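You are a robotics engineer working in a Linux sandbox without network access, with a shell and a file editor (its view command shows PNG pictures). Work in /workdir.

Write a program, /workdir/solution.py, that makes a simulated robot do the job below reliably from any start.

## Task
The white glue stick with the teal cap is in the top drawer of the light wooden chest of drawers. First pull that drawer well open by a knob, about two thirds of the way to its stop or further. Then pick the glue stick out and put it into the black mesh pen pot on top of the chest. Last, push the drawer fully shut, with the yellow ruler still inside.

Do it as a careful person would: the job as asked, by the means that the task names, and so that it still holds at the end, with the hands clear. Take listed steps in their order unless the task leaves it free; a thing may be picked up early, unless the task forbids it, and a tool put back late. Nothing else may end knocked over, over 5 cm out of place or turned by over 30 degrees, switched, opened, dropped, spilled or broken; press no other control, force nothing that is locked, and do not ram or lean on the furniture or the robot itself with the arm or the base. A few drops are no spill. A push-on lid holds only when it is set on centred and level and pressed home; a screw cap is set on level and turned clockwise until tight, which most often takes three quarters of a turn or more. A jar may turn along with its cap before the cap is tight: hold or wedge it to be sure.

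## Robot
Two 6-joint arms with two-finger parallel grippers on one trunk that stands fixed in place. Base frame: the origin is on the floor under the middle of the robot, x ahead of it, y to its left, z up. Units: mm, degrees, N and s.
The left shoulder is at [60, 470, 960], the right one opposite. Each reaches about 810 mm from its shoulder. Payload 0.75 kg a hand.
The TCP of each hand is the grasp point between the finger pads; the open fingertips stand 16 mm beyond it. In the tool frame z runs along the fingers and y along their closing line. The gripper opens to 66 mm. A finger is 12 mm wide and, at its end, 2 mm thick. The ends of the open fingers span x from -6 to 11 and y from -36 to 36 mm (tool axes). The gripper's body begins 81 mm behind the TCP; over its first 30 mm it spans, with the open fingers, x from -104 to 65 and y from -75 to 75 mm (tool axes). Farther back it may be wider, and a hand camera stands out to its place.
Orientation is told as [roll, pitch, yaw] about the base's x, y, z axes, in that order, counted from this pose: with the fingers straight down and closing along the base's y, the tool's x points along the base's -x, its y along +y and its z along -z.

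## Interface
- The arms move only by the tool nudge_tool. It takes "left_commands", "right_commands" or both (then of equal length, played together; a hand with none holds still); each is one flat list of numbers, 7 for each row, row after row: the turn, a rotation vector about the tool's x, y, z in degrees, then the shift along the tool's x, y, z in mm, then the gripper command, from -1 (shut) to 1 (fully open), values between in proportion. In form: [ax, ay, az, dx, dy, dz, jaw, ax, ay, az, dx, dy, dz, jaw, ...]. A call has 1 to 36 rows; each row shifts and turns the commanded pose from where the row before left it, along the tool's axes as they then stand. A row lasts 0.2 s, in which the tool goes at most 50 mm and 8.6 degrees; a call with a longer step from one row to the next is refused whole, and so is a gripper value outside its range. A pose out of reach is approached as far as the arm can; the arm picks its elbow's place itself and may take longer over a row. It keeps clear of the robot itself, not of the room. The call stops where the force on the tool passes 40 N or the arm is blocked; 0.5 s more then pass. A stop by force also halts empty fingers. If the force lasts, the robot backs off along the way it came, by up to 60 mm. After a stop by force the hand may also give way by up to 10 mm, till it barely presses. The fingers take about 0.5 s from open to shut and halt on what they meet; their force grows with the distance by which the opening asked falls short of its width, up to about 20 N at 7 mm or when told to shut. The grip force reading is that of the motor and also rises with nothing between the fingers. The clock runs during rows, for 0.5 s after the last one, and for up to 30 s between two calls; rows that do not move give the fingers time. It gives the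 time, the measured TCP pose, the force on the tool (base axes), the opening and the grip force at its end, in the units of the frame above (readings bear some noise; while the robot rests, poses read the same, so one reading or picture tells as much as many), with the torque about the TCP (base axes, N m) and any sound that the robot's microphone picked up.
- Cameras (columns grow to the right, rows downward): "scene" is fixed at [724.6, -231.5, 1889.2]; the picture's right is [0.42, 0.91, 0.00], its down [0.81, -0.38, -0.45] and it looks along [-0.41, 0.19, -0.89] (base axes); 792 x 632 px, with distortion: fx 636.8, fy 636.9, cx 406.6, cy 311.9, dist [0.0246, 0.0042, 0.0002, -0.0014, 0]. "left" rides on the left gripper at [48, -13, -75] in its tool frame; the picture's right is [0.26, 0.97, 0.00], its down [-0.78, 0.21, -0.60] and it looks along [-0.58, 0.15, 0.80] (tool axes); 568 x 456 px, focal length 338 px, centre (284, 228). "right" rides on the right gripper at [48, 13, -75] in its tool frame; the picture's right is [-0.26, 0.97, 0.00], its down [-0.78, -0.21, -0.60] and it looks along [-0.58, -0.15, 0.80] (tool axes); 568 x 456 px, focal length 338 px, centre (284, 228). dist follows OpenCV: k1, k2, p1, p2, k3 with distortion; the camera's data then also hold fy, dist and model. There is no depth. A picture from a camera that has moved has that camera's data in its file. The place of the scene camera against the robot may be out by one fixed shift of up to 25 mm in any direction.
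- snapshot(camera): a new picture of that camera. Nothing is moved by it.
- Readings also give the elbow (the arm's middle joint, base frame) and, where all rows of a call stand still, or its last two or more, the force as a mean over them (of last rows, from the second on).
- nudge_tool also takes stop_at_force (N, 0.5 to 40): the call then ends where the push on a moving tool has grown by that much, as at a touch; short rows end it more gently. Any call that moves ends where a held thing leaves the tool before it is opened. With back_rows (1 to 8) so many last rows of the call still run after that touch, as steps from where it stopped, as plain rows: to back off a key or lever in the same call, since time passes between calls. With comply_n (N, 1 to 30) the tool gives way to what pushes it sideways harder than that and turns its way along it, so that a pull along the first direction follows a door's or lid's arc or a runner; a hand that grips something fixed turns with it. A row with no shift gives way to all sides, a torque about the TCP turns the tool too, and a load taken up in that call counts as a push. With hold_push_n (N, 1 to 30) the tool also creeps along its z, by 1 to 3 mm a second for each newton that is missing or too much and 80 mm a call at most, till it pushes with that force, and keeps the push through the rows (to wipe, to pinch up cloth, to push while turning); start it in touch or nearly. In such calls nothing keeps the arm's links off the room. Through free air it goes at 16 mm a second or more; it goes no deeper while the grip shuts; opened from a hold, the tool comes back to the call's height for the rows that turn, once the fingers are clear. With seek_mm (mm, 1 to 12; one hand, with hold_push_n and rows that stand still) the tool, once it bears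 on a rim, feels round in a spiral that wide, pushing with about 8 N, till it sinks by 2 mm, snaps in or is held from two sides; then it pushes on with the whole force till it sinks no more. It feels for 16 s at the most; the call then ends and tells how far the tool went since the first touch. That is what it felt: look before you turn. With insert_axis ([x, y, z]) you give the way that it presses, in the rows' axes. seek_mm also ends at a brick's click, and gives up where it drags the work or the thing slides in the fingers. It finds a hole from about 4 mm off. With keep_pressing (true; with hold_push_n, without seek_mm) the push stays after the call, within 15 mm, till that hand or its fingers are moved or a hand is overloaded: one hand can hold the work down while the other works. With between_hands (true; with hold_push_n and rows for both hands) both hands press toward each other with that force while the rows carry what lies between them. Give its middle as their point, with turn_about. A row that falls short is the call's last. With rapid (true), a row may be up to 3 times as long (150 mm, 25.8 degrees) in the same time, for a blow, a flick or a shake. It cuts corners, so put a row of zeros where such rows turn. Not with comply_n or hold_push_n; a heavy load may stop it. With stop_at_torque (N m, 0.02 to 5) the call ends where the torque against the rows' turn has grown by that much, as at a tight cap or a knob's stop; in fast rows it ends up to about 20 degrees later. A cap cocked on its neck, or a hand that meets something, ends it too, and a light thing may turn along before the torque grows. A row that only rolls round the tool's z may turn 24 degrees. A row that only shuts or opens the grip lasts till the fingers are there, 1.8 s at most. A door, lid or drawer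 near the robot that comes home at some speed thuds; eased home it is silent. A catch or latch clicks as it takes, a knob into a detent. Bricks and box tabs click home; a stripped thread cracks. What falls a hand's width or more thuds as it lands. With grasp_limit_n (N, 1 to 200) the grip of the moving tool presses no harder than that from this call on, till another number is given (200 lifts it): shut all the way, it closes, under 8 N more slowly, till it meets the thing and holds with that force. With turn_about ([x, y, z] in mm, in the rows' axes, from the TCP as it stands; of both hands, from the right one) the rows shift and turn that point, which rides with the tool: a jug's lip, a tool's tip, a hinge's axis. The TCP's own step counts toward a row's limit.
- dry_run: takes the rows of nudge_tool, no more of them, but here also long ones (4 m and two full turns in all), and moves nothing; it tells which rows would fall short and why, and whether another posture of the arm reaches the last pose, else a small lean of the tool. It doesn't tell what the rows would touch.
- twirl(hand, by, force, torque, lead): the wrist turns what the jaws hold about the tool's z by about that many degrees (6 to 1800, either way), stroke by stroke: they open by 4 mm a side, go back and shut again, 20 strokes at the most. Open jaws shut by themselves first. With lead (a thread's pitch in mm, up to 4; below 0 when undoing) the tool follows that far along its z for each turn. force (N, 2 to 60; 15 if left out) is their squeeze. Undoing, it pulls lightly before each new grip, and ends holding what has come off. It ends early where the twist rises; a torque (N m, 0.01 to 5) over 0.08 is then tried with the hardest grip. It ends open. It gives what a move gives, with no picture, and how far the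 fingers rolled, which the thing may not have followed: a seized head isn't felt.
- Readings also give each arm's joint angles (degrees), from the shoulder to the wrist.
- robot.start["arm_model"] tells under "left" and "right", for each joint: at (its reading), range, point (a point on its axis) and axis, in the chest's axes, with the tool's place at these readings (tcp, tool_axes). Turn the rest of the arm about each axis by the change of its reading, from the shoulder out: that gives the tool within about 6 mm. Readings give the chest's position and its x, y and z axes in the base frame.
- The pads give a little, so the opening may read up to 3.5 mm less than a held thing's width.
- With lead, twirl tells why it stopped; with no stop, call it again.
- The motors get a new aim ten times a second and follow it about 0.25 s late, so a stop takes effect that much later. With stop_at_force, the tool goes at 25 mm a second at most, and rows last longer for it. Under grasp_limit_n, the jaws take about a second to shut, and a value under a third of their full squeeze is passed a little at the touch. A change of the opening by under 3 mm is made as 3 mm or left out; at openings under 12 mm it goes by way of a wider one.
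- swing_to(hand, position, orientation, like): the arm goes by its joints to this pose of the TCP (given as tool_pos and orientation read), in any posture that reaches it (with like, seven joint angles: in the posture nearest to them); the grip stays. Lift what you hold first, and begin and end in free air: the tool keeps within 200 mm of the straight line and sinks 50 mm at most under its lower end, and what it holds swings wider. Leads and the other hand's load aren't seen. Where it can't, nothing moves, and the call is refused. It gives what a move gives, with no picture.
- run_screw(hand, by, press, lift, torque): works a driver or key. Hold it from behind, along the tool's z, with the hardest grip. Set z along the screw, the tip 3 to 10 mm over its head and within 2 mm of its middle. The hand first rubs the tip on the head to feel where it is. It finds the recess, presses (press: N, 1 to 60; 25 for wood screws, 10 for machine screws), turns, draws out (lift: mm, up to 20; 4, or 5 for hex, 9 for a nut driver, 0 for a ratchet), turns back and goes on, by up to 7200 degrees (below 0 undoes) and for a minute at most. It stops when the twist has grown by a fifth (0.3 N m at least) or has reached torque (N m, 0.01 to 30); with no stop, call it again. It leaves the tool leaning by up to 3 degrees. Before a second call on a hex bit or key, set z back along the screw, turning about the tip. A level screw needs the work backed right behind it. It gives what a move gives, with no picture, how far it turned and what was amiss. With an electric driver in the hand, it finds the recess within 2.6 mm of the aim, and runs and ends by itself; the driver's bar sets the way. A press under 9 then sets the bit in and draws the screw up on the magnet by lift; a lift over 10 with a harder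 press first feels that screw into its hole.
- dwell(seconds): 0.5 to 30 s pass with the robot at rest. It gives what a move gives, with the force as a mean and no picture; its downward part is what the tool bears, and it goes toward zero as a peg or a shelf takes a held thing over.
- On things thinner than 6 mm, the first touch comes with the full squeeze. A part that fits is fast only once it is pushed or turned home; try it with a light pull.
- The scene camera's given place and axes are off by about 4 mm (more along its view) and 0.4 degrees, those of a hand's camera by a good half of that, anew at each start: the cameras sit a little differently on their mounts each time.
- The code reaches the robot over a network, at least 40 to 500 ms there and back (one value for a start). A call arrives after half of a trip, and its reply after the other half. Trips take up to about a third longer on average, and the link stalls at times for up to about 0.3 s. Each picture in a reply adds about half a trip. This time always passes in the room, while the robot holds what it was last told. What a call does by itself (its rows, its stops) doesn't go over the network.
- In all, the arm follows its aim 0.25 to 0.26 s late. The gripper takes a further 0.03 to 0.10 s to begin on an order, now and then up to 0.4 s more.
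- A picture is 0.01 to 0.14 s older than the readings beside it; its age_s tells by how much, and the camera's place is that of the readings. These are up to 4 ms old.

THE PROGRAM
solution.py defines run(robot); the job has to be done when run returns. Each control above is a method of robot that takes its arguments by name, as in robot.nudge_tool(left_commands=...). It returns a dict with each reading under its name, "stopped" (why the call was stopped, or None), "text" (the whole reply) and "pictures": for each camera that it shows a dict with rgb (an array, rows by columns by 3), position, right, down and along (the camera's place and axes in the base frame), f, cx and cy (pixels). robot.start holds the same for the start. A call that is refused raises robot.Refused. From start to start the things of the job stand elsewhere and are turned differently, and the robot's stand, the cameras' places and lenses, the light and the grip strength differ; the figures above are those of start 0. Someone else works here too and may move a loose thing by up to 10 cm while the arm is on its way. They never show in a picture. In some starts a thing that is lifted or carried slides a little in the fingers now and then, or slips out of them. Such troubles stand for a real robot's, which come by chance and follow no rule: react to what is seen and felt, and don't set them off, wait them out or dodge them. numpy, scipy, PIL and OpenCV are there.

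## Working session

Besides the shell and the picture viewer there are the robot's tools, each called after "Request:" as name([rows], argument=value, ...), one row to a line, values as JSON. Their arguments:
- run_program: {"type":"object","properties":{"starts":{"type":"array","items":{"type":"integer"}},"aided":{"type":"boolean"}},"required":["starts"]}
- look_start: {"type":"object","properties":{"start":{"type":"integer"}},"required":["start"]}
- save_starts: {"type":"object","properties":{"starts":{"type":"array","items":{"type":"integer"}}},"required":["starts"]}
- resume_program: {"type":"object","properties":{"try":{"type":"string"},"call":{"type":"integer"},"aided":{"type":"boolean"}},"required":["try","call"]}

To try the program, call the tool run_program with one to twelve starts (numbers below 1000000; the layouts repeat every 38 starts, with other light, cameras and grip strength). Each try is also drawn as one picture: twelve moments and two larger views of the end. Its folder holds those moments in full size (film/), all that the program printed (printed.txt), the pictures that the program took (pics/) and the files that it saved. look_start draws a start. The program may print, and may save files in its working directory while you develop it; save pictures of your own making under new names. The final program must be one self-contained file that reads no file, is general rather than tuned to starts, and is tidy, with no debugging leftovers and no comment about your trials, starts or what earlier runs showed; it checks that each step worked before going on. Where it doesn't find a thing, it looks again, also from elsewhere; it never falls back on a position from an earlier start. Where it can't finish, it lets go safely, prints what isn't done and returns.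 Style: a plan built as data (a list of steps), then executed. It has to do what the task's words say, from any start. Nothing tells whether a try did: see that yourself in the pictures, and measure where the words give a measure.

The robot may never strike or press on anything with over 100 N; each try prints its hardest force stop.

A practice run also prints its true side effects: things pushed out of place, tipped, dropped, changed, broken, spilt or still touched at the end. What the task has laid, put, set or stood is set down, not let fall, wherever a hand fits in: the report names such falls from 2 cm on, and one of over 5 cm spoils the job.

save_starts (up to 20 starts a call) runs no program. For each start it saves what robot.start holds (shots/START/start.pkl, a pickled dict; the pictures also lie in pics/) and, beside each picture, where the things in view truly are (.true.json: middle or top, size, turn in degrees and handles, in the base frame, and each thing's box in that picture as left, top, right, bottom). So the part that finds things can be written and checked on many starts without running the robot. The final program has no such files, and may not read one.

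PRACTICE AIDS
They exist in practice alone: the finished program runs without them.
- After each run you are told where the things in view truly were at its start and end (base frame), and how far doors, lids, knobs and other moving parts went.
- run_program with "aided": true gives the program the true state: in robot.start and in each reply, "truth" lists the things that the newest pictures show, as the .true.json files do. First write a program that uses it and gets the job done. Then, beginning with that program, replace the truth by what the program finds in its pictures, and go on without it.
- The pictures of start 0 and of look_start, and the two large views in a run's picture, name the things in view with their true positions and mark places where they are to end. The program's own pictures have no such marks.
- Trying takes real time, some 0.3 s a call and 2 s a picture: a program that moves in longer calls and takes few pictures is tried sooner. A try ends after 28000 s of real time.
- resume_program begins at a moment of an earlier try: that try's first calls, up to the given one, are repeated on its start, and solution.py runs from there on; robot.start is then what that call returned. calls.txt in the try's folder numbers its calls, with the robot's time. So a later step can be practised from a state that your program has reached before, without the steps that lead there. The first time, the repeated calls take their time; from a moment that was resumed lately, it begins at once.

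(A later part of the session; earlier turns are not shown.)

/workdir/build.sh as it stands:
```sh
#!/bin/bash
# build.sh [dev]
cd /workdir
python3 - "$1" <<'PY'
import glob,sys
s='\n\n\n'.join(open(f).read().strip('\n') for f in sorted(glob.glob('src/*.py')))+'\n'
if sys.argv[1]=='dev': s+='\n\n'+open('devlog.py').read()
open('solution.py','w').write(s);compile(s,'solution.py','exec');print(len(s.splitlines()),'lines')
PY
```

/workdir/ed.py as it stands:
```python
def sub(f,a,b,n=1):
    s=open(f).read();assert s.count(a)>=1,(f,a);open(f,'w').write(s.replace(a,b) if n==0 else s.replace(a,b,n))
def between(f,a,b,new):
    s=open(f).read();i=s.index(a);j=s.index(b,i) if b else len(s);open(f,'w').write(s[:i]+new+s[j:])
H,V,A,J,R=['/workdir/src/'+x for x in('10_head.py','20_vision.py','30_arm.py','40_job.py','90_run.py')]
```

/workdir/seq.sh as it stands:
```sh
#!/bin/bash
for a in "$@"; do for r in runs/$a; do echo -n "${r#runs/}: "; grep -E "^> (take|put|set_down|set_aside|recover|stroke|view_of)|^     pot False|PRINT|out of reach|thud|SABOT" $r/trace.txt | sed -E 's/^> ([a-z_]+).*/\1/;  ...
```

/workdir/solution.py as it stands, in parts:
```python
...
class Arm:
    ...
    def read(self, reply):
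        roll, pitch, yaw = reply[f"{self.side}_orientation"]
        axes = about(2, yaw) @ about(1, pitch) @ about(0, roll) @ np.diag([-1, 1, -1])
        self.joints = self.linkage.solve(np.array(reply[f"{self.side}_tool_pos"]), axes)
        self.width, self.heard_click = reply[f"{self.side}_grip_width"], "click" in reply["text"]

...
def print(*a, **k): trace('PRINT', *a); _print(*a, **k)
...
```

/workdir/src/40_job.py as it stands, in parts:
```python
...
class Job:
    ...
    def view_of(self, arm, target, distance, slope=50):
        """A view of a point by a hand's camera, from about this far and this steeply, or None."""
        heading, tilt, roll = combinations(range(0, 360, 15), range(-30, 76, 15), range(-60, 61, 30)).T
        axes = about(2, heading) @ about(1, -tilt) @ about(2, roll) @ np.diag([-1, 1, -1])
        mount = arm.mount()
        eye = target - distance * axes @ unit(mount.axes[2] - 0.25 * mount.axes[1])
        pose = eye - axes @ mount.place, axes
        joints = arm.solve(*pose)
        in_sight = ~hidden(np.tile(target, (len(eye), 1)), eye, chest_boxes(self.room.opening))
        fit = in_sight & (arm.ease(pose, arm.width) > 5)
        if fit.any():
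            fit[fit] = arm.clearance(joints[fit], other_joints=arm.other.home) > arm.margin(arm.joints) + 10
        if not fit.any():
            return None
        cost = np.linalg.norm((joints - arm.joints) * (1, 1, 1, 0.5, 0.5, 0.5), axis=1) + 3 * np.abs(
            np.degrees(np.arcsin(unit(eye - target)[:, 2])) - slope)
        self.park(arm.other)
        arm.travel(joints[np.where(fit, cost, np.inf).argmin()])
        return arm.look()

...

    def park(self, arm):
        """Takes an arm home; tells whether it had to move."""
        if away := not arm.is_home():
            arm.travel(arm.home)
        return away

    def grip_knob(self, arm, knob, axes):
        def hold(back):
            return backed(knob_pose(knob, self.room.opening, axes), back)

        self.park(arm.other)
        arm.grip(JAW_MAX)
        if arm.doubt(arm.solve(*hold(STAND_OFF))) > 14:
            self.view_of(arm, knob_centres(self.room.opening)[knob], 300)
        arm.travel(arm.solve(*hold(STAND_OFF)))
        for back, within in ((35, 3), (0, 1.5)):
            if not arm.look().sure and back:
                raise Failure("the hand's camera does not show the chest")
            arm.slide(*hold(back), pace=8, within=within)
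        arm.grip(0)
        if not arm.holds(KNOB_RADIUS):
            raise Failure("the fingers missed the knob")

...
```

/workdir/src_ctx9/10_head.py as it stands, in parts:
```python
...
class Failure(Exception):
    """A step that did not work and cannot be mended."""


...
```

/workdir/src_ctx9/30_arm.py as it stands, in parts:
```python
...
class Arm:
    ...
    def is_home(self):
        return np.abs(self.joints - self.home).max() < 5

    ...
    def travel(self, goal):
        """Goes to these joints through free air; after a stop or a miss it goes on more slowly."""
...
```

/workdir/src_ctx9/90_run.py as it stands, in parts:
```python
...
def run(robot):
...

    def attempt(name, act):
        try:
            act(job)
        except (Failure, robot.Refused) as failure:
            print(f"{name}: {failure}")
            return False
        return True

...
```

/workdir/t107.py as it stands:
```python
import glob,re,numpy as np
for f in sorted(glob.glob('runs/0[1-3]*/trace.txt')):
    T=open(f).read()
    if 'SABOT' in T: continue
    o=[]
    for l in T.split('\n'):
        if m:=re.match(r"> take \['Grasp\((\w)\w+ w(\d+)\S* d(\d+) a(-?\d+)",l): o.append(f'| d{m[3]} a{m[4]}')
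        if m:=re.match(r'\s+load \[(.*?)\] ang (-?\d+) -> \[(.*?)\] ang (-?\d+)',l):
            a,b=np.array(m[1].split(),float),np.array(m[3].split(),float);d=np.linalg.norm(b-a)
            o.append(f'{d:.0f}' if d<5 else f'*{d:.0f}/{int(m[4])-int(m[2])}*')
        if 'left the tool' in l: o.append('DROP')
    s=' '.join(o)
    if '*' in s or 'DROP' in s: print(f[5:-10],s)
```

View /workdir/runs/040_start77/film.png

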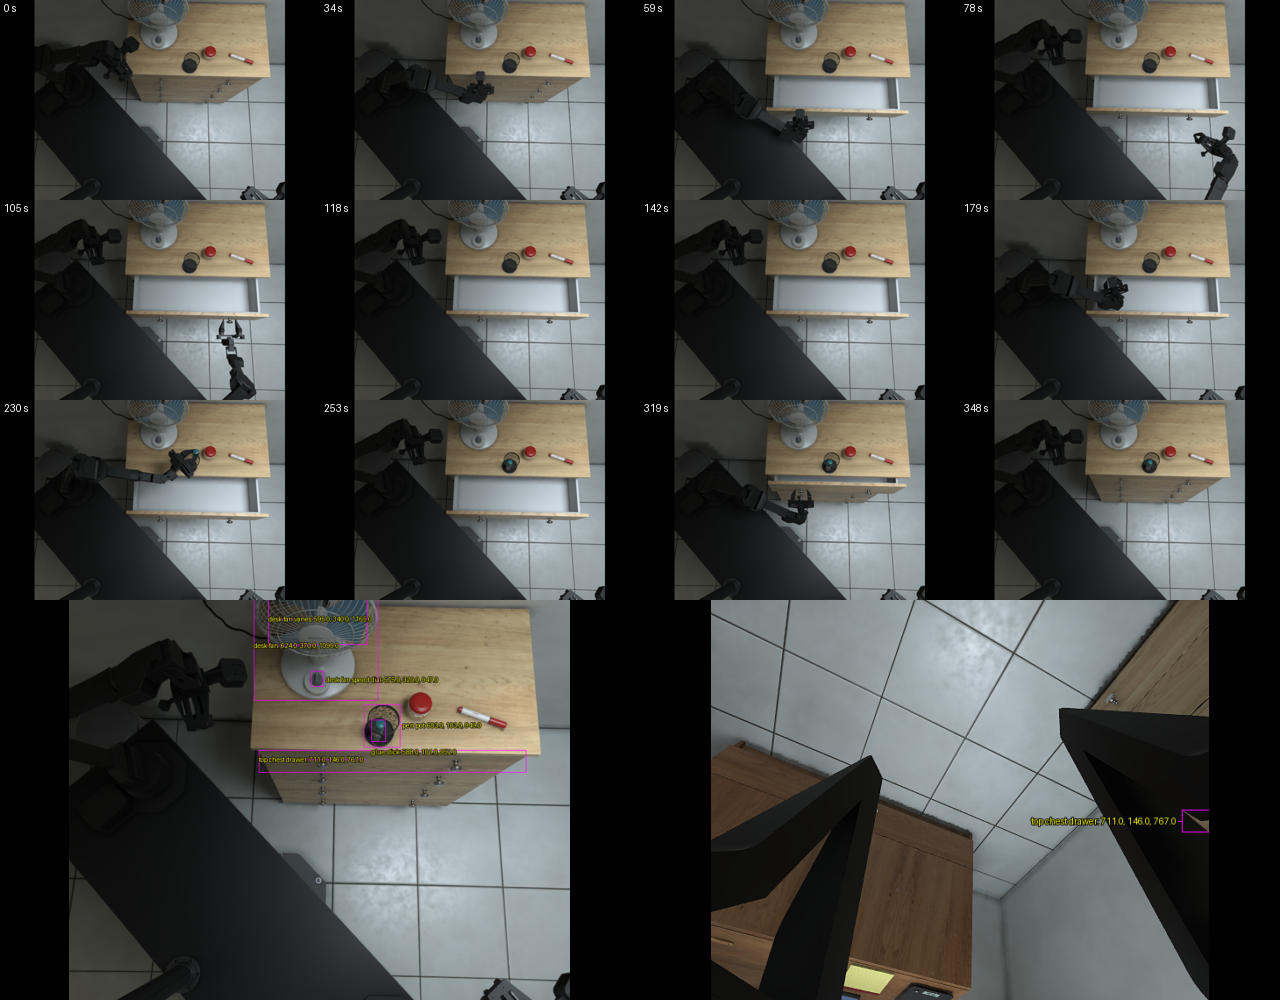

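Request:
run_program(starts=[0,5,17,21,22,23,27,30,35,44,48])

```text
start 0: the program ran to its end; ended at 329 s after 129 calls; force stops 0; side effects: none; picture: runs/041_start0/film.png
truly, at the start (base frame, mm): top chest drawer middle [818.0, 110.0, 767.0], slid to 0.0 (shut 0.0, open 343.0); pen pot middle [550.0, 218.0, 949.0], turned -105.0 degrees; desk fan vanes middle [701.0, 305.0, 1165.0], turned to 0.0 degrees (shut 0.0, open 180.0)
truly, at the end (base frame, mm): top chest drawer middle [818.0, 110.0, 767.0], slid to 0.0 (shut 0.0, open 343.0); glue stick middle [538.0, 268.0, 952.0], turned 10.0 degrees; pen pot middle [519.0, 276.0, 949.0], turned -104.0 degrees; desk fan vanes middle [701.0, 305.0, 1165.0], turned to 0.0 degrees (shut 0.0, open 180.0)
truly, parts that move: top chest drawer slides from 0 (shut) to 343 (open) mm: 0 at the start, 0 to 275.4 on the way, 0 at the end; desk fan vanes turns from 0 (shut) to 180 (open) degrees: 0 at the start, 0 to 0 on the way, 0 at the end; desk fan speed dial turns from 0 (shut) to 120 (open) degrees: 0 at the start, 0 to 0 on the way, 0 at the end; dial turns from 0 (shut) to 355 (open) degrees: 0 at the start, 0 to 0 on the way, 0 at the end; second chest drawer slides from 0 (shut) to 343 (open) mm: 0 at the start, 0 to 0 on the way, 0 at the end
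Done.

start 5: the program ran to its end; ended at 272 s after 108 calls; force stops 7, the hardest at 40 N; side effects: none; picture: runs/041_start5/film.png
truly, at the start (base frame, mm): top chest drawer middle [853.0, 217.0, 767.0], slid to 0.0 (shut 0.0, open 343.0); pen pot middle [597.0, 339.0, 949.0], turned 162.0 degrees
truly, at the end (base frame, mm): top chest drawer middle [853.0, 217.0, 767.0], slid to -0.0 (shut 0.0, open 343.0); glue stick middle [597.0, 345.0, 952.0], turned 130.0 degrees; pen pot middle [597.0, 339.0, 949.0], turned 162.0 degrees; desk fan vanes middle [736.0, 411.0, 1165.0], turned to 0.0 degrees (shut 0.0, open 180.0)
truly, parts that move: top chest drawer slides from 0 (shut) to 343 (open) mm: 0 at the start, 0 to 276.5 on the way, -0 at the end; desk fan speed dial turns from 0 (shut) to 120 (open) degrees: 0 at the start, 0 to 0 on the way, 0 at the end; dial turns from 0 (shut) to 355 (open) degrees: 0 at the start, 0 to 0 on the way, 0 at the end; second chest drawer slides from 0 (shut) to 343 (open) mm: 0 at the start, 0 to 0 on the way, 0 at the end; desk fan vanes turns from 0 (shut) to 180 (open) degrees: 0 at the start, 0 to 0 on the way, 0 at the end
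Done.

start 17: the program ran to its end; ended at 357 s after 131 calls; force stops 1, the hardest at 40 N; side effects: none; picture: runs/041_start17/film.png
truly, at the start (base frame, mm): top chest drawer middle [853.0, 75.0, 767.0], slid to 0.0 (shut 0.0, open 343.0); pen pot middle [628.0, 147.0, 949.0], turned 148.0 degrees
truly, at the end (base frame, mm): top chest drawer middle [853.0, 75.0, 767.0], slid to 0.0 (shut 0.0, open 343.0); glue stick middle [637.0, 135.0, 952.0], turned -153.0 degrees; pen pot middle [628.0, 147.0, 949.0], turned 148.0 degrees
truly, parts that move: top chest drawer slides from 0 (shut) to 343 (open) mm: 0 at the start, 0 to 275.9 on the way, 0 at the end; desk fan speed dial turns from 0 (shut) to 120 (open) degrees: 0 at the start, 0 to 0 on the way, 0 at the end; desk fan vanes turns from 0 (shut) to 180 (open) degrees: 0 at the start, 0 to 0 on the way, 0 at the end; dial turns from 0 (shut) to 355 (open) degrees: 0 at the start, 0 to 0 on the way, 0 at the end; second chest drawer slides from 0 (shut) to 343 (open) mm: 0 at the start, 0 to 0 on the way, 0 at the end
Done.

start 21: the program ran to its end; ended at 246 s after 87 calls; force stops 2, the hardest at 40 N; side effects: none; picture: runs/041_start21/film.png
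truly, at the start (base frame, mm): top chest drawer middle [711.0, 75.0, 767.0], slid to 0.0 (shut 0.0, open 343.0); pen pot middle [588.0, 41.0, 949.0], turned -156.0 degrees; desk fan vanes middle [595.0, 270.0, 1165.0], turned to 0.0 degrees (shut 0.0, open 180.0); desk fan speed dial middle [575.0, 249.0, 947.0], turned to 0.0 degrees (shut 0.0, open 120.0); desk fan middle [624.0, 299.0, 1099.0], turned -45.0 degrees
truly, at the end (base frame, mm): top chest drawer middle [711.0, 75.0, 767.0], slid to -0.0 (shut 0.0, open 343.0); glue stick middle [603.0, 37.0, 952.0], turned -101.0 degrees; pen pot middle [588.0, 41.0, 949.0], turned -156.0 degrees; desk fan vanes middle [595.0, 270.0, 1165.0], turned to 0.0 degrees (shut 0.0, open 180.0); desk fan speed dial middle [575.0, 249.0, 947.0], turned to 0.0 degrees (shut 0.0, open 120.0); desk fan middle [624.0, 299.0, 1099.0], turned -45.0 degrees; desk fan cord middle [571.0, 521.0, 909.0]
truly, parts that move: top chest drawer slides from 0 (shut) to 343 (open) mm: 0 at the start, 0 to 227.4 on the way, -0 at the end; desk fan vanes turns from 0 (shut) to 180 (open) degrees: 0 at the start, 0 to 0 on the way, 0 at the end; desk fan speed dial turns from 0 (shut) to 120 (open) degrees: 0 at the start, 0 to 0 on the way, 0 at the end; dial turns from 0 (shut) to 355 (open) degrees: 0 at the start, 0 to 0 on the way, 0 at the end; second chest drawer slides from 0 (shut) to 343 (open) mm: 0 at the start, 0 to 0 on the way, 0 at the end
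Done.

start 22: the program ran to its end; ended at 329 s after 135 calls; force stops 3, the hardest at 40 N; side effects: none; picture: runs/041_start22/film.png
truly, at the start (base frame, mm): top chest drawer middle [782.0, 146.0, 767.0], slid to 0.0 (shut 0.0, open 343.0); pen pot middle [687.0, 132.0, 949.0], turned -54.0 degrees; desk fan vanes middle [666.0, 340.0, 1165.0], turned to 0.0 degrees (shut 0.0, open 180.0); desk fan speed dial middle [645.0, 320.0, 947.0], turned to 0.0 degrees (shut 0.0, open 120.0)
truly, at the end (base frame, mm): top chest drawer middle [782.0, 146.0, 767.0], slid to -0.0 (shut 0.0, open 343.0); glue stick middle [687.0, 133.0, 952.0], turned 121.0 degrees; pen pot middle [687.0, 132.0, 949.0], turned -54.0 degrees; desk fan vanes middle [666.0, 340.0, 1165.0], turned to 0.0 degrees (shut 0.0, open 180.0); desk fan speed dial middle [645.0, 320.0, 947.0], turned to 0.0 degrees (shut 0.0, open 120.0); desk fan middle [695.0, 370.0, 1099.0], turned -45.0 degrees; desk fan cord middle [642.0, 592.0, 909.0]
truly, parts that move: top chest drawer slides from 0 (shut) to 343 (open) mm: 0 at the start, 0 to 277.6 on the way, -0 at the end; desk fan vanes turns from 0 (shut) to 180 (open) degrees: 0 at the start, 0 to 0 on the way, 0 at the end; desk fan speed dial turns from 0 (shut) to 120 (open) degrees: 0 at the start, 0 to 0 on the way, 0 at the end; dial turns from 0 (shut) to 355 (open) degrees: 0 at the start, 0 to 0 on the way, 0 at the end; second chest drawer slides from 0 (shut) to 343 (open) mm: 0 at the start, 0 to 0 on the way, 0 at the end
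Done.

start 23: the program ran to its end; ended at 476 s after 200 calls; force stops 5, the hardest at 40 N; side effects: none; picture: runs/041_start23/film.png
truly, at the start (base frame, mm): top chest drawer middle [888.0, 110.0, 767.0], slid to 0.0 (shut 0.0, open 343.0); pen pot middle [653.0, 190.0, 949.0], turned 49.0 degrees
truly, at the end (base frame, mm): top chest drawer middle [888.0, 110.0, 767.0], slid to -0.0 (shut 0.0, open 343.0); glue stick middle [648.0, 190.0, 953.0], turned 23.0 degrees; pen pot middle [653.0, 190.0, 949.0], turned 49.0 degrees
truly, parts that move: top chest drawer slides from 0 (shut) to 343 (open) mm: 0 at the start, 0 to 343 on the way, -0 at the end; desk fan speed dial turns from 0 (shut) to 120 (open) degrees: 0 at the start, 0 to 0 on the way, 0 at the end; desk fan vanes turns from 0 (shut) to 180 (open) degrees: 0 at the start, 0 to 0 on the way, 0 at the end; dial turns from 0 (shut) to 355 (open) degrees: 0 at the start, 0 to 0 on the way, 0 at the end; second chest drawer slides from 0 (shut) to 343 (open) mm: 0 at the start, 0 to 0 on the way, 0 at the end
Done.

start 27: the program ran to its end; ended at 373 s after 129 calls; force stops 1, the hardest at 40 N; side effects: none; picture: runs/041_start27/film.png
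truly, at the start (base frame, mm): top chest drawer middle [818.0, 110.0, 767.0], slid to 0.0 (shut 0.0, open 343.0); pen pot middle [598.0, 180.0, 949.0], turned -85.0 degrees; desk fan vanes middle [701.0, 305.0, 1165.0], turned to 0.0 degrees (shut 0.0, open 180.0)
truly, at the end (base frame, mm): top chest drawer middle [817.0, 110.0, 767.0], slid to 0.1 (shut 0.0, open 343.0); glue stick middle [606.0, 177.0, 952.0], turned -174.0 degrees; pen pot middle [598.0, 180.0, 949.0], turned -85.0 degrees; desk fan vanes middle [701.0, 305.0, 1165.0], turned to 0.0 degrees (shut 0.0, open 180.0)
truly, parts that move: top chest drawer slides from 0 (shut) to 343 (open) mm: 0 at the start, 0 to 276.6 on the way, 0.1 at the end; desk fan vanes turns from 0 (shut) to 180 (open) degrees: 0 at the start, 0 to 0 on the way, 0 at the end; desk fan speed dial turns from 0 (shut) to 120 (open) degrees: 0 at the start, 0 to 0 on the way, 0 at the end; dial turns from 0 (shut) to 355 (open) degrees: 0 at the start, 0 to 0 on the way, 0 at the end; second chest drawer slides from 0 (shut) to 343 (open) mm: 0 at the start, 0 to 0 on the way, 0 at the end
Done.

start 30: the program ran to its end; ended at 351 s after 146 calls; force stops 6, the hardest at 40 N; side effects: none; picture: runs/041_start30/film.png
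truly, at the start (base frame, mm): top chest drawer middle [818.0, 110.0, 767.0], slid to 0.0 (shut 0.0, open 343.0); pen pot middle [617.0, 148.0, 949.0], turned 166.0 degrees
truly, at the end (base frame, mm): top chest drawer middle [818.0, 110.0, 767.0], slid to -0.0 (shut 0.0, open 343.0); glue stick middle [623.0, 144.0, 952.0], turned -73.0 degrees; pen pot middle [617.0, 148.0, 949.0], turned 166.0 degrees; desk fan vanes middle [701.0, 305.0, 1165.0], turned to 0.0 degrees (shut 0.0, open 180.0)
truly, parts that move: top chest drawer slides from 0 (shut) to 343 (open) mm: 0 at the start, 0 to 277.4 on the way, -0 at the end; desk fan speed dial turns from 0 (shut) to 120 (open) degrees: 0 at the start, 0 to 0 on the way, 0 at the end; dial turns from 0 (shut) to 355 (open) degrees: 0 at the start, 0 to 0 on the way, 0 at the end; second chest drawer slides from 0 (shut) to 343 (open) mm: 0 at the start, 0 to 0 on the way, 0 at the end; desk fan vanes turns from 0 (shut) to 180 (open) degrees: 0 at the start, 0 to 0 on the way, 0 at the end
Done.

start 35: the program ran to its end; ended at 214 s after 85 calls; force stops 1, the hardest at 40 N; side effects: none; picture: runs/041_start35/film.png
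truly, at the start (base frame, mm): top chest drawer middle [853.0, 217.0, 767.0], slid to 0.0 (shut 0.0, open 343.0); pen pot middle [699.0, 216.0, 949.0], turned -161.0 degrees; desk fan vanes middle [736.0, 411.0, 1165.0], turned to 0.0 degrees (shut 0.0, open 180.0)
truly, at the end (base frame, mm): top chest drawer middle [853.0, 217.0, 767.0], slid to -0.0 (shut 0.0, open 343.0); glue stick middle [713.0, 213.0, 952.0], turned -107.0 degrees; pen pot middle [699.0, 216.0, 949.0], turned -161.0 degrees; desk fan vanes middle [736.0, 411.0, 1165.0], turned to 0.0 degrees (shut 0.0, open 180.0)
truly, parts that move: top chest drawer slides from 0 (shut) to 343 (open) mm: 0 at the start, 0 to 276.6 on the way, -0 at the end; desk fan vanes turns from 0 (shut) to 180 (open) degrees: 0 at the start, 0 to 0 on the way, 0 at the end; desk fan speed dial turns from 0 (shut) to 120 (open) degrees: 0 at the start, 0 to 0 on the way, 0 at the end; dial turns from 0 (shut) to 355 (open) degrees: 0 at the start, 0 to 0 on the way, 0 at the end; second chest drawer slides from 0 (shut) to 343 (open) mm: 0 at the start, 0 to 0 on the way, 0 at the end
Done.

start 44: the program ran to its end; ended at 223 s after 81 calls; force stops 1, the hardest at 40 N; side effects: none; picture: runs/041_start44/film.png
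truly, at the start (base frame, mm): top chest drawer middle [853.0, 217.0, 767.0], slid to 0.0 (shut 0.0, open 343.0); pen pot middle [576.0, 325.0, 949.0], turned -67.0 degrees
truly, at the end (base frame, mm): top chest drawer middle [853.0, 217.0, 767.0], slid to -0.0 (shut 0.0, open 343.0); glue stick middle [572.0, 328.0, 952.0], turned -87.0 degrees; pen pot middle [576.0, 325.0, 949.0], turned -66.0 degrees; desk fan vanes middle [736.0, 411.0, 1165.0], turned to 0.0 degrees (shut 0.0, open 180.0)
truly, parts that move: top chest drawer slides from 0 (shut) to 343 (open) mm: 0 at the start, 0 to 274.4 on the way, -0 at the end; desk fan speed dial turns from 0 (shut) to 120 (open) degrees: 0 at the start, 0 to 0 on the way, 0 at the end; dial turns from 0 (shut) to 355 (open) degrees: 0 at the start, 0 to 0 on the way, 0 at the end; second chest drawer slides from 0 (shut) to 343 (open) mm: 0 at the start, 0 to 0 on the way, 0 at the end; desk fan vanes turns from 0 (shut) to 180 (open) degrees: 0 at the start, 0 to 0 on the way, 0 at the end
Done.

start 48: the program ran to its end; ended at 244 s after 93 calls; force stops 4, the hardest at 40 N; side effects: none; picture: runs/041_start48/film.png
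truly, at the start (base frame, mm): top chest drawer middle [853.0, 146.0, 767.0], slid to 0.0 (shut 0.0, open 343.0); pen pot middle [707.0, 158.0, 949.0], turned -95.0 degrees
truly, at the end (base frame, mm): top chest drawer middle [853.0, 146.0, 767.0], slid to -0.0 (shut 0.0, open 343.0); glue stick middle [704.0, 160.0, 953.0], turned 176.0 degrees; pen pot middle [707.0, 158.0, 949.0], turned -95.0 degrees
truly, parts that move: top chest drawer slides from 0 (shut) to 343 (open) mm: 0 at the start, 0 to 266 on the way, -0 at the end; desk fan speed dial turns from 0 (shut) to 120 (open) degrees: 0 at the start, 0 to 0 on the way, 0 at the end; dial turns from 0 (shut) to 355 (open) degrees: 0 at the start, 0 to 0 on the way, 0 at the end; second chest drawer slides from 0 (shut) to 343 (open) mm: 0 at the start, 0 to 0 on the way, 0 at the end; desk fan vanes turns from 0 (shut) to 180 (open) degrees: 0 at the start, 0 to 0 on the way, 0 at the end
Done.
```

```bash
cd /workdir && ./seq.sh '041_*' && python3 t107.py 2>/dev/null | grep -E "^04"; grep -E "click|> drag|< drag|STOPPED" runs/041_start27/trace.txt | cut -c1-120; tail -22 runs/041_start27/trace.txt | cut -c1-190
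```

```text
041_start0: stroke stroke take view_of put set_down stroke stroke [Done.] 
041_start17: stroke stroke take view_of put set_down stroke stroke [Done.] 
041_start21: stroke take view_of put set_down stroke [Done.] 
041_start22: stroke stroke view_of take view_of put set_down stroke stroke [Done.] 
041_start23: stroke stroke take view_of put set_aside set_down take view_of put set_down stroke stroke stroke [Done.] 
041_start27: stroke stroke take view_of put set_down stroke stroke [Done.] 
041_start30: stroke stroke take view_of put set_down stroke stroke stroke [Done.] 
041_start35: stroke take view_of put set_down stroke [Done.] 
041_start44: stroke take view_of put set_down stroke [Done.] 
041_start48: stroke take view_of put set_down stroke [Done.] 
041_start5: stroke stroke take view_of put set_down stroke [Done.] 
> drag ['left', 231.7, np.int64(0)]
   STOPPED stopped in row 2 (left hand): the force on the tool passed its limit at 40 N (the readings are from after the
< drag True cpu 0.0
> drag ['right', 275.0, np.int64(0)]
< drag False cpu 0.0
> drag ['left', 29.4, np.int64(0)]
< drag True cpu 0.0
> drag ['left', 0.0, np.int64(20)]
   SOUND heard: click
< drag True cpu 0.0
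  #116 l 6 at [  33.3 -199.6  782. ] lag [-20.2  -1.    9.1] q [ 54  64  66 -84  67   1] off [-2.  -1.2  0.7 -0.5 -0.4 -0.1] F [19  7  3] w 30.6 33 T 343.1
  #117 l 5 at [  23.5 -199.6  781.8] lag [-19.7  -1.7   9.3] q [ 53  63  67 -85  67   1] off [-2.  -1.4  1.  -0.6 -0.5  0. ] F [17  5  2] w 30.6 33 T 345.0
  #118 l 4 at [  13.9 -199.7  781.7] lag [-18.1  -1.9   9.4] q [ 52  63  67 -86  66   2] off [-1.8 -1.4  1.  -0.5 -0.5  0.1] F [16  4  2] w 30.5 33 T 346.6
  #119 l 4 at [   4.4 -200.   781.8] lag [-16.6  -1.7   9.4] q [ 51  63  68 -86  65   2] off [-1.7 -1.3  0.8 -0.3 -0.3 -0. ] F [15  9  1] w 30.5 33 T 348.2
   SOUND heard: click
  #120 l 4 at [  -0.2 -199.6  781.4] lag [-20.   -2.3   9.7] q [ 50  63  68 -87  65   2] off [-2.  -1.4  1.  -0.7 -0.5  0.1] F [18  6  3] w 30.5 33 T 349.8
  #121 l 4 at [  -0.1 -199.4  781.3] lag [-28.1  -3.1   9.8] q [ 50  63  68 -87  64   3] off [-2.8 -1.4  0.9 -0.8 -0.8 -0.2] F [22  3  3] w 30.6 33 T 351.4
  #122 l 4 at [  -0.1 -199.1  781. ] lag [-36.1  -3.5  10.2] q [ 50  63  69 -87  64   2] off [-3.7 -1.3  0.8 -1.3 -1.1 -0.1] F [ 26 -10   7] w 30.6 33 T 353.1
< drag True cpu 0.0
  #123 l 4 at [   0.  -199.5  781.6] lag [-0.1  0.4 -0.6] q [ 50  63  69 -87  64   3] off [-0.1 -0.  -0.   0.1 -0.3 -0.2] F [  3 -22  15] w 30.5 33 T 355.0
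  #124 l 6 at [   0.8 -198.6  778.1] lag [-0.9 -0.5  2.8] q [ 50  63  69 -87  63   2] off [-0.  -0.3  0.1  0.1  0.4  0.4] F [  3 -14   8] w 65.5 0 T 358.1
  #125 l 6 at [  32.2 -222.5  778.6] lag [ 6.1  4.4 26.1] q [ 54  60  75 -86  66   4] off [ 0.7 -2.8  0.3  0.7  0.9  0.5] F [  2  20 -13] w 65.5 0 T 360.2
> withdraw []
  #126 l 9 at [  61.7 -251.4  837.6] lag [ 5.5  0.7 24. ] q [ 58  48  86 -83  69   4] off [ 0.6 -2.9  0.4  0.9  0.7 -0.4] F [  3  18 -10] w 65.5 0 T 363.0
< stroke True cpu 2.8
> clear_hands []
  #127 l 14 at [  44.9 -366.1 1151.5] lag [ 0.7 -8.9 15.8] q [ 62   8  97 -84  91  14] off [ 0.5 -1.9 -0.4  0.1  1.1 -0.2] F [ 4 17  2] w 65.5 0 T 367.0
  #128 l 24 at [ -60.  -624.8 1154.6] lag [ 6.9 -5.  10.1] q [  0 -18  91   0 109  -1] off [-0.1 -2.  -0.3  0.5  0.6  0.7] F [ 0  2 -9] w 65.5 0 T 372.7
  #129 scene t 0.7+-3.6 true None
     pot True [ -61.4 -205.9] true None
     stick True [ -65.  -198.1  948.4] true None
PRINT Done.
```

```bash
cd /workdir && cat t107.py; for r in runs/041_*; do echo -n "$r "; grep -E "^> take|^     load" $r/trace.txt | sed -E "s/^> take .*(d[0-9]+ a-?[0-9]+).*/| \1/; s/^ +load (\[[^]]*\] ang -?[0-9]+) -> (\[[^]]*\] ang -?[0-9]+).*/\2/" | tr '\n' ' ' | tr -s ' '; echo; done
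```

```text
import glob,re,numpy as np
for f in sorted(glob.glob('runs/0[1-3]*/trace.txt')):
    T=open(f).read()
    if 'SABOT' in T: continue
    o=[]
    for l in T.split('\n'):
        if m:=re.match(r"> take \['Grasp\((\w)\w+ w(\d+)\S* d(\d+) a(-?\d+)",l): o.append(f'| d{m[3]} a{m[4]}')
        if m:=re.match(r'\s+load \[(.*?)\] ang (-?\d+) -> \[(.*?)\] ang (-?\d+)',l):
            a,b=np.array(m[1].split(),float),np.array(m[3].split(),float);d=np.linalg.norm(b-a)
            o.append(f'{d:.0f}' if d<5 else f'*{d:.0f}/{int(m[4])-int(m[2])}*')
        if 'left the tool' in l: o.append('DROP')
    s=' '.join(o)
    if '*' in s or 'DROP' in s: print(f[5:-10],s)
runs/041_start0 | d23 a-55 [-17.1 -0. -9.7] ang -56 [-2.6 -0. -5.2] ang -50 [-1.7 0. -5. ] ang -51 
runs/041_start17 | d23 a-30 [ -7.2 -0. -17.6] ang -28 [ -7.5 -0. -17.3] ang -28 [ -8.5 -0. -16.5] ang -30 
runs/041_start21 | d23 a25 [ 10.7 0. -14.8] ang 27 [ 5.6 0. -6.5] ang 27 [ 5.4 -0. -6.3] ang 28 
runs/041_start22 | d23 a-50 [-15.2 -0. -10.8] ang -50 [-9.1 -0. -6.4] ang -50 [-9. 0. -6.] ang -50 
runs/041_start23 | d13 a15 [ 5.4 -0. -9.3] ang 16 [ 5.5 -0. -9.5] ang 15 [ 5.2 0. -9.2] ang 16 | d23 a-30 [ -7. 0. -18.8] ang -28 [ -7.8 0. -18.6] ang -30 [ -8. 0. -18.1] ang -30 
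runs/041_start27 | d23 a30 [ 11.8 -0. -16.7] ang 29 [ 11.8 -0. -16.7] ang 29 [ 11.8 -0. -16.7] ang 29 
runs/041_start30 | d23 a-30 [ -7.6 -0. -18.1] ang -29 [ -7.6 -0. -18.3] ang -29 [ -7.6 -0. -18.2] ang -29 
runs/041_start35 | d23 a-45 [-12.4 0. -10.6] ang -46 [-2.8 -0. -6.6] ang -41 [-0.7 -0. -4.2] ang -42 
runs/041_start44 | d23 a0 [ 4.1 -0. -21.8] ang 3 [ 4.2 -0. -22. ] ang 3 [ 1.7 0. -18.5] ang 1 
runs/041_start48 | d23 a-45 [-13.6 0. -11.3] ang -46 [-13.7 0. -11.1] ang -46 [-12.5 0. -8.7] ang -47 
runs/041_start5 | d23 a5 [ 6.4 -0. -17. ] ang 6 [ 6.4 -0. -17.1] ang 6 [ 6.5 -0. -16.9] ang 6 
```

```bash
cd /workdir && sed -i "s#runs/0\[1-3\]\*#runs/0[1-9]*#" t107.py && python3 t107.py | grep -E "^04" ; ./build.sh && awk 'length>120{print FILENAME": "FNR": "length}' solution.py; python3 - <<'E'
import re,ast,collections
s=open('/workdir/solution.py').read();t=ast.parse(s)
names=collections.Counter(re.findall(r'[A-Za-z_]\w*',s))
defs=set()
for n in ast.walk(t):
    if isinstance(n,(ast.FunctionDef,ast.ClassDef)): defs.add(n.name)
    if isinstance(n,ast.Name) and isinstance(n.ctx,ast.Store): defs.add(n.id)
    if isinstance(n,ast.Attribute) and isinstance(n.ctx,ast.Store): defs.add(n.attr)
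    if isinstance(n,ast.arg): defs.add(n.arg)
    if isinstance(n,ast.alias): defs.add(n.asname or n.name)
print([d for d in defs if names[d]<2])
# unused locals
for f in ast.walk(t):
    if isinstance(f,ast.FunctionDef):
        st={n.id for n in ast.walk(f) if isinstance(n,ast.Name) and isinstance(n.ctx,ast.Store)}|{a.arg for a in f.args.args}
        ld={n.id for n in ast.walk(f) if isinstance(n,ast.Name) and isinstance(n.ctx,ast.Load)}
        if st-ld-{'_'}: print(f.name,st-ld)
E
grep -nE "truth|open\(|pickle|trial|run [0-9]|start [0-9]|TODO" solution.py
```

```text
040_start71 | d23 a-5 4 *11/1* 3
040_start73 | d23 a-45 1 3 *6/2*
040_start79 | d28 a-5 3 *5/0* 0 | d23 a-40 4 0 0
041_start0 | d23 a-55 1 *15/6* 1
041_start21 | d23 a25 2 *10/0* 0
041_start22 | d23 a-50 0 *8/0* 0
041_start35 | d23 a-45 2 *10/5* 3
1771 lines
[]
park {'self'}
1567:    def is_open(self):
```

```bash
cd /workdir && python3 - <<'E'
from ed import *
import re
between(J,"    def park(self, arm):","    def grip_knob","")
s=open(J).read()
s=re.sub(r"self\.park\((arm(?:\.other)?)\)",r"\1.park()",s)
assert 'self.park' not in s
open(J,'w').write(s)
s=open(A).read().rstrip('\n')+'''

    def park(self):
        """Takes the arm home; tells whether it had to move."""
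        if away := not self.is_home():
            self.travel(self.home)
        return away
'''
open(A,'w').write(s)
sub(R,'''    def attempt(name, act):
        try:
            act(job)
        except (Failure, robot.Refused) as failure:''','''    def attempt(name, act):
        """Tells whether an act ran to its end. A fit to a useless picture may end in a numerical error."""
        try:
            act(job)
        except (Failure, robot.Refused, ValueError, IndexError) as failure:''')
sub(H,'"""A step that did not work and cannot be mended."""','"""Something in a step did not work."""')
E
grep -n "park" src/*.py | head -20; ./build.sh dev
```

```text
src/30_arm.py:448:    def park(self):
src/40_job.py:65:        arm.other.park()
src/40_job.py:81:        if any([arm.park() for arm in self.arms]):
src/40_job.py:164:        arm.other.park()
src/40_job.py:263:            arm.park()
src/40_job.py:333:        arm.park()
src/40_job.py:366:            arm.park()
src/40_job.py:394:            arm.park()
1875 lines
```

Request:
run_program(starts=[82,83,84,85,86,87,88,89,90,91,92,93])

```text
start 82: the program ran to its end; ended at 261 s after 86 calls; force stops 1, the hardest at 45 N; side effects: none; picture: runs/042_start82/film.png
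truly, at the start (base frame, mm): top chest drawer middle [853.0, 217.0, 767.0], slid to 0.0 (shut 0.0, open 343.0); pen pot middle [576.0, 325.0, 949.0], turned -67.0 degrees
truly, at the end (base frame, mm): top chest drawer middle [853.0, 217.0, 767.0], slid to -0.0 (shut 0.0, open 343.0); glue stick middle [573.0, 328.0, 952.0], turned -78.0 degrees; pen pot middle [576.0, 325.0, 949.0], turned -67.0 degrees; desk fan vanes middle [736.0, 411.0, 1165.0], turned to 0.0 degrees (shut 0.0, open 180.0)
truly, parts that move: top chest drawer slides from 0 (shut) to 343 (open) mm: 0 at the start, 0 to 273.3 on the way, -0 at the end; desk fan speed dial turns from 0 (shut) to 120 (open) degrees: 0 at the start, 0 to 0 on the way, 0 at the end; dial turns from 0 (shut) to 355 (open) degrees: 0 at the start, 0 to 0 on the way, 0 at the end; second chest drawer slides from 0 (shut) to 343 (open) mm: 0 at the start, 0 to 0 on the way, 0 at the end; desk fan vanes turns from 0 (shut) to 180 (open) degrees: 0 at the start, 0 to 0 on the way, 0 at the end
Done.

start 83: the program ran to its end; ended at 234 s after 84 calls; force stops 0; side effects: none; picture: runs/042_start83/film.png
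truly, at the start (base frame, mm): top chest drawer middle [888.0, 110.0, 767.0], slid to 0.0 (shut 0.0, open 343.0); pen pot middle [660.0, 231.0, 949.0], turned 54.0 degrees
truly, at the end (base frame, mm): top chest drawer middle [888.0, 110.0, 767.0], slid to 0.0 (shut 0.0, open 343.0); glue stick middle [651.0, 238.0, 954.0], turned 4.0 degrees; pen pot middle [657.0, 233.0, 949.0], turned 59.0 degrees
truly, parts that move: top chest drawer slides from 0 (shut) to 343 (open) mm: 0 at the start, 0 to 273.1 on the way, 0 at the end; desk fan speed dial turns from 0 (shut) to 120 (open) degrees: 0 at the start, 0 to 0 on the way, 0 at the end; desk fan vanes turns from 0 (shut) to 180 (open) degrees: 0 at the start, 0 to 0 on the way, 0 at the end; dial turns from 0 (shut) to 355 (open) degrees: 0 at the start, 0 to 0 on the way, 0 at the end; second chest drawer slides from 0 (shut) to 343 (open) mm: 0 at the start, 0 to 0 on the way, 0 at the end
Done.

start 84: the program ran to its end; ended at 322 s after 115 calls; force stops 0; side effects: none; picture: runs/042_start84/film.png
truly, at the start (base frame, mm): top chest drawer middle [782.0, 75.0, 767.0], slid to 0.0 (shut 0.0, open 343.0); pen pot middle [657.0, 76.0, 949.0], turned 110.0 degrees; desk fan plug middle [599.0, 670.0, 1000.0], turned -45.0 degrees; desk fan vanes middle [666.0, 270.0, 1165.0], turned to 0.0 degrees (shut 0.0, open 180.0); desk fan cord middle [642.0, 521.0, 909.0]
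truly, at the end (base frame, mm): top chest drawer middle [782.0, 75.0, 767.0], slid to -0.0 (shut 0.0, open 343.0); glue stick middle [673.0, 68.0, 952.0], turned -173.0 degrees; pen pot middle [657.0, 76.0, 949.0], turned 110.0 degrees; desk fan vanes middle [666.0, 270.0, 1165.0], turned to 0.0 degrees (shut 0.0, open 180.0); desk fan cord middle [642.0, 521.0, 909.0]
truly, parts that move: top chest drawer slides from 0 (shut) to 343 (open) mm: 0 at the start, 0 to 273.4 on the way, -0 at the end; desk fan vanes turns from 0 (shut) to 180 (open) degrees: 0 at the start, 0 to 0 on the way, 0 at the end; desk fan speed dial turns from 0 (shut) to 120 (open) degrees: 0 at the start, 0 to 0 on the way, 0 at the end; dial turns from 0 (shut) to 355 (open) degrees: 0 at the start, 0 to 0 on the way, 0 at the end; second chest drawer slides from 0 (shut) to 343 (open) mm: 0 at the start, 0 to 0 on the way, 0 at the end
Done.

start 85: the program ran to its end; ended at 324 s after 125 calls; force stops 2, the hardest at 40 N; side effects: none; picture: runs/042_start85/film.png
truly, at the start (base frame, mm): top chest drawer middle [782.0, 146.0, 767.0], slid to 0.0 (shut 0.0, open 343.0); pen pot middle [701.0, 117.0, 949.0], turned 127.0 degrees; desk fan vanes middle [666.0, 340.0, 1165.0], turned to 0.0 degrees (shut 0.0, open 180.0)
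truly, at the end (base frame, mm): top chest drawer middle [782.0, 146.0, 767.0], slid to -0.0 (shut 0.0, open 343.0); glue stick middle [701.0, 118.0, 952.0], turned 163.0 degrees; pen pot middle [701.0, 117.0, 949.0], turned 127.0 degrees; desk fan vanes middle [666.0, 340.0, 1165.0], turned to 0.0 degrees (shut 0.0, open 180.0); desk fan speed dial middle [645.0, 320.0, 947.0], turned to 0.0 degrees (shut 0.0, open 120.0); desk fan middle [695.0, 370.0, 1099.0], turned -45.0 degrees; desk fan cord middle [642.0, 592.0, 909.0]
truly, parts that move: top chest drawer slides from 0 (shut) to 343 (open) mm: 0 at the start, 0 to 278.6 on the way, -0 at the end; desk fan vanes turns from 0 (shut) to 180 (open) degrees: 0 at the start, 0 to 0 on the way, 0 at the end; desk fan speed dial turns from 0 (shut) to 120 (open) degrees: 0 at the start, 0 to 0 on the way, 0 at the end; dial turns from 0 (shut) to 355 (open) degrees: 0 at the start, 0 to 0 on the way, 0 at the end; second chest drawer slides from 0 (shut) to 343 (open) mm: 0 at the start, 0 to 0 on the way, 0 at the end
Done.

start 86: the program ran to its end; ended at 232 s after 97 calls; force stops 4, the hardest at 40 N; side effects: none; picture: runs/042_start86/film.png
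truly, at the start (base frame, mm): top chest drawer middle [853.0, 146.0, 767.0], slid to 0.0 (shut 0.0, open 343.0); pen pot middle [707.0, 158.0, 949.0], turned -95.0 degrees
truly, at the end (base frame, mm): top chest drawer middle [853.0, 146.0, 767.0], slid to -0.0 (shut 0.0, open 343.0); glue stick middle [712.0, 156.0, 952.0], turned 174.0 degrees; pen pot middle [707.0, 158.0, 949.0], turned -95.0 degrees
truly, parts that move: top chest drawer slides from 0 (shut) to 343 (open) mm: 0 at the start, 0 to 261.2 on the way, -0 at the end; desk fan speed dial turns from 0 (shut) to 120 (open) degrees: 0 at the start, 0 to 0 on the way, 0 at the end; dial turns from 0 (shut) to 355 (open) degrees: 0 at the start, 0 to 0 on the way, 0 at the end; second chest drawer slides from 0 (shut) to 343 (open) mm: 0 at the start, 0 to 0 on the way, 0 at the end; desk fan vanes turns from 0 (shut) to 180 (open) degrees: 0 at the start, 0 to 0 on the way, 0 at the end
Done.

start 87: the program ran to its end; ended at 327 s after 132 calls; force stops 1, the hardest at 40 N; side effects: none; picture: runs/042_start87/film.png
truly, at the start (base frame, mm): top chest drawer middle [818.0, 110.0, 767.0], slid to 0.0 (shut 0.0, open 343.0); pen pot middle [657.0, 127.0, 949.0], turned -75.0 degrees; desk fan vanes middle [701.0, 305.0, 1165.0], turned to 0.0 degrees (shut 0.0, open 180.0)
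truly, at the end (base frame, mm): top chest drawer middle [818.0, 110.0, 767.0], slid to -0.0 (shut 0.0, open 343.0); glue stick middle [665.0, 125.0, 952.0], turned 64.0 degrees; pen pot middle [657.0, 127.0, 949.0], turned -75.0 degrees; desk fan vanes middle [701.0, 305.0, 1165.0], turned to 0.0 degrees (shut 0.0, open 180.0)
truly, parts that move: top chest drawer slides from 0 (shut) to 343 (open) mm: 0 at the start, 0 to 278 on the way, -0 at the end; desk fan vanes turns from 0 (shut) to 180 (open) degrees: 0 at the start, 0 to 0 on the way, 0 at the end; desk fan speed dial turns from 0 (shut) to 120 (open) degrees: 0 at the start, 0 to 0 on the way, 0 at the end; dial turns from 0 (shut) to 355 (open) degrees: 0 at the start, 0 to 0 on the way, 0 at the end; second chest drawer slides from 0 (shut) to 343 (open) mm: 0 at the start, 0 to 0 on the way, 0 at the end
Done.

start 88: the program ran to its end; ended at 301 s after 103 calls; force stops 3, the hardest at 40 N; side effects: none; picture: runs/042_start88/film.png
truly, at the start (base frame, mm): top chest drawer middle [818.0, 181.0, 767.0], slid to 0.0 (shut 0.0, open 343.0); pen pot middle [685.0, 151.0, 949.0], turned 85.0 degrees; desk fan vanes middle [701.0, 376.0, 1165.0], turned to 0.0 degrees (shut 0.0, open 180.0)
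truly, at the end (base frame, mm): top chest drawer middle [818.0, 181.0, 767.0], slid to -0.0 (shut 0.0, open 343.0); glue stick middle [680.0, 157.0, 954.0], turned 70.0 degrees; pen pot middle [685.0, 151.0, 949.0], turned 85.0 degrees; desk fan vanes middle [701.0, 376.0, 1165.0], turned to 0.0 degrees (shut 0.0, open 180.0)
truly, parts that move: top chest drawer slides from 0 (shut) to 343 (open) mm: 0 at the start, 0 to 270.1 on the way, -0 at the end; desk fan vanes turns from 0 (shut) to 180 (open) degrees: 0 at the start, 0 to 0 on the way, 0 at the end; desk fan speed dial turns from 0 (shut) to 120 (open) degrees: 0 at the start, 0 to 0 on the way, 0 at the end; dial turns from 0 (shut) to 355 (open) degrees: 0 at the start, 0 to 0 on the way, 0 at the end; second chest drawer slides from 0 (shut) to 343 (open) mm: 0 at the start, 0 to 0 on the way, 0 at the end
put the glue stick into the pen pot: things have shifted, and the way down is no longer free
Done.

start 89: the program ran to its end; ended at 267 s after 90 calls; force stops 2, the hardest at 40 N; side effects: none; picture: runs/042_start89/film.png
truly, at the start (base frame, mm): top chest drawer middle [818.0, 181.0, 767.0], slid to 0.0 (shut 0.0, open 343.0); pen pot middle [644.0, 228.0, 949.0], turned 113.0 degrees
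truly, at the end (base frame, mm): top chest drawer middle [818.0, 181.0, 767.0], slid to -0.0 (shut 0.0, open 343.0); glue stick middle [641.0, 228.0, 952.0], turned -38.0 degrees; pen pot middle [644.0, 228.0, 949.0], turned 113.0 degrees; desk fan vanes middle [701.0, 376.0, 1165.0], turned to 0.0 degrees (shut 0.0, open 180.0); desk fan speed dial middle [681.0, 355.0, 947.0], turned to 0.0 degrees (shut 0.0, open 120.0)
truly, parts that move: top chest drawer slides from 0 (shut) to 343 (open) mm: 0 at the start, 0 to 271.7 on the way, -0 at the end; desk fan speed dial turns from 0 (shut) to 120 (open) degrees: 0 at the start, 0 to 0 on the way, 0 at the end; dial turns from 0 (shut) to 355 (open) degrees: 0 at the start, 0 to 0 on the way, 0 at the end; second chest drawer slides from 0 (shut) to 343 (open) mm: 0 at the start, 0 to 0 on the way, 0 at the end; desk fan vanes turns from 0 (shut) to 180 (open) degrees: 0 at the start, 0 to 0 on the way, 0 at the end
Done.

start 90: the program ran to its end; ended at 230 s after 87 calls; force stops 1, the hardest at 40 N; side effects: none; picture: runs/042_start90/film.png
truly, at the start (base frame, mm): top chest drawer middle [853.0, 146.0, 767.0], slid to 0.0 (shut 0.0, open 343.0); pen pot middle [595.0, 262.0, 949.0], turned 151.0 degrees
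truly, at the end (base frame, mm): top chest drawer middle [853.0, 146.0, 767.0], slid to -0.0 (shut 0.0, open 343.0); glue stick middle [595.0, 263.0, 952.0], turned 133.0 degrees; pen pot middle [595.0, 262.0, 949.0], turned 151.0 degrees
truly, parts that move: top chest drawer slides from 0 (shut) to 343 (open) mm: 0 at the start, 0 to 275.5 on the way, -0 at the end; desk fan speed dial turns from 0 (shut) to 120 (open) degrees: 0 at the start, 0 to 0 on the way, 0 at the end; desk fan vanes turns from 0 (shut) to 180 (open) degrees: 0 at the start, 0 to 0 on the way, 0 at the end; dial turns from 0 (shut) to 355 (open) degrees: 0 at the start, 0 to 0 on the way, 0 at the end; second chest drawer slides from 0 (shut) to 343 (open) mm: 0 at the start, 0 to 0 on the way, 0 at the end
Done.

start 91: the program ran to its end; ended at 329 s after 134 calls; force stops 6, the hardest at 40 N; side effects: none; picture: runs/042_start91/film.png
truly, at the start (base frame, mm): top chest drawer middle [888.0, 181.0, 767.0], slid to 0.0 (shut 0.0, open 343.0); pen pot middle [725.0, 194.0, 949.0], turned -152.0 degrees
truly, at the end (base frame, mm): top chest drawer middle [888.0, 181.0, 767.0], slid to -0.0 (shut 0.0, open 343.0); glue stick middle [730.0, 189.0, 952.0], turned 33.0 degrees; pen pot middle [725.0, 193.0, 949.0], turned -153.0 degrees
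truly, parts that move: top chest drawer slides from 0 (shut) to 343 (open) mm: 0 at the start, 0 to 343 on the way, -0 at the end; desk fan speed dial turns from 0 (shut) to 120 (open) degrees: 0 at the start, 0 to 0 on the way, 0 at the end; desk fan vanes turns from 0 (shut) to 180 (open) degrees: 0 at the start, 0 to 0 on the way, 0 at the end; dial turns from 0 (shut) to 355 (open) degrees: 0 at the start, 0 to 0 on the way, 0 at the end; second chest drawer slides from 0 (shut) to 343 (open) mm: 0 at the start, 0 to 0 on the way, 0 at the end
Done.

start 92: the program ran to its end; ended at 344 s after 136 calls; force stops 1, the hardest at 40 N; side effects: none; picture: runs/042_start92/film.png
truly, at the start (base frame, mm): top chest drawer middle [782.0, 146.0, 767.0], slid to 0.0 (shut 0.0, open 343.0); pen pot middle [556.0, 226.0, 949.0], turned 78.0 degrees; desk fan vanes middle [666.0, 340.0, 1165.0], turned to 0.0 degrees (shut 0.0, open 180.0)
truly, at the end (base frame, mm): top chest drawer middle [782.0, 146.0, 767.0], slid to -0.0 (shut 0.0, open 343.0); glue stick middle [560.0, 222.0, 952.0], turned 3.0 degrees; pen pot middle [556.0, 226.0, 949.0], turned 78.0 degrees; desk fan vanes middle [666.0, 340.0, 1165.0], turned to 0.0 degrees (shut 0.0, open 180.0); desk fan speed dial middle [645.0, 320.0, 947.0], turned to 0.0 degrees (shut 0.0, open 120.0); desk fan middle [695.0, 370.0, 1099.0], turned -45.0 degrees
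truly, parts that move: top chest drawer slides from 0 (shut) to 343 (open) mm: 0 at the start, 0 to 275.9 on the way, -0 at the end; desk fan vanes turns from 0 (shut) to 180 (open) degrees: 0 at the start, 0 to 0 on the way, 0 at the end; desk fan speed dial turns from 0 (shut) to 120 (open) degrees: 0 at the start, 0 to 0 on the way, 0 at the end; dial turns from 0 (shut) to 355 (open) degrees: 0 at the start, 0 to 0 on the way, 0 at the end; second chest drawer slides from 0 (shut) to 343 (open) mm: 0 at the start, 0 to 0 on the way, 0 at the end
Done.

start 93: the program ran to its end; ended at 332 s after 134 calls; force stops 3, the hardest at 40 N; side effects: none; picture: runs/042_start93/film.png
truly, at the start (base frame, mm): top chest drawer middle [853.0, 75.0, 767.0], slid to 0.0 (shut 0.0, open 343.0); pen pot middle [628.0, 147.0, 949.0], turned 148.0 degrees
truly, at the end (base frame, mm): top chest drawer middle [853.0, 75.0, 767.0], slid to -0.0 (shut 0.0, open 343.0); glue stick middle [600.0, 214.0, 952.0], turned -133.0 degrees; pen pot middle [599.0, 213.0, 949.0], turned 147.0 degrees
truly, parts that move: top chest drawer slides from 0 (shut) to 343 (open) mm: 0 at the start, 0 to 272.6 on the way, -0 at the end; desk fan speed dial turns from 0 (shut) to 120 (open) degrees: 0 at the start, 0 to 0 on the way, 0 at the end; desk fan vanes turns from 0 (shut) to 180 (open) degrees: 0 at the start, 0 to 0 on the way, 0 at the end; dial turns from 0 (shut) to 355 (open) degrees: 0 at the start, 0 to 0 on the way, 0 at the end; second chest drawer slides from 0 (shut) to 343 (open) mm: 0 at the start, 0 to 0 on the way, 0 at the end
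Done.
```

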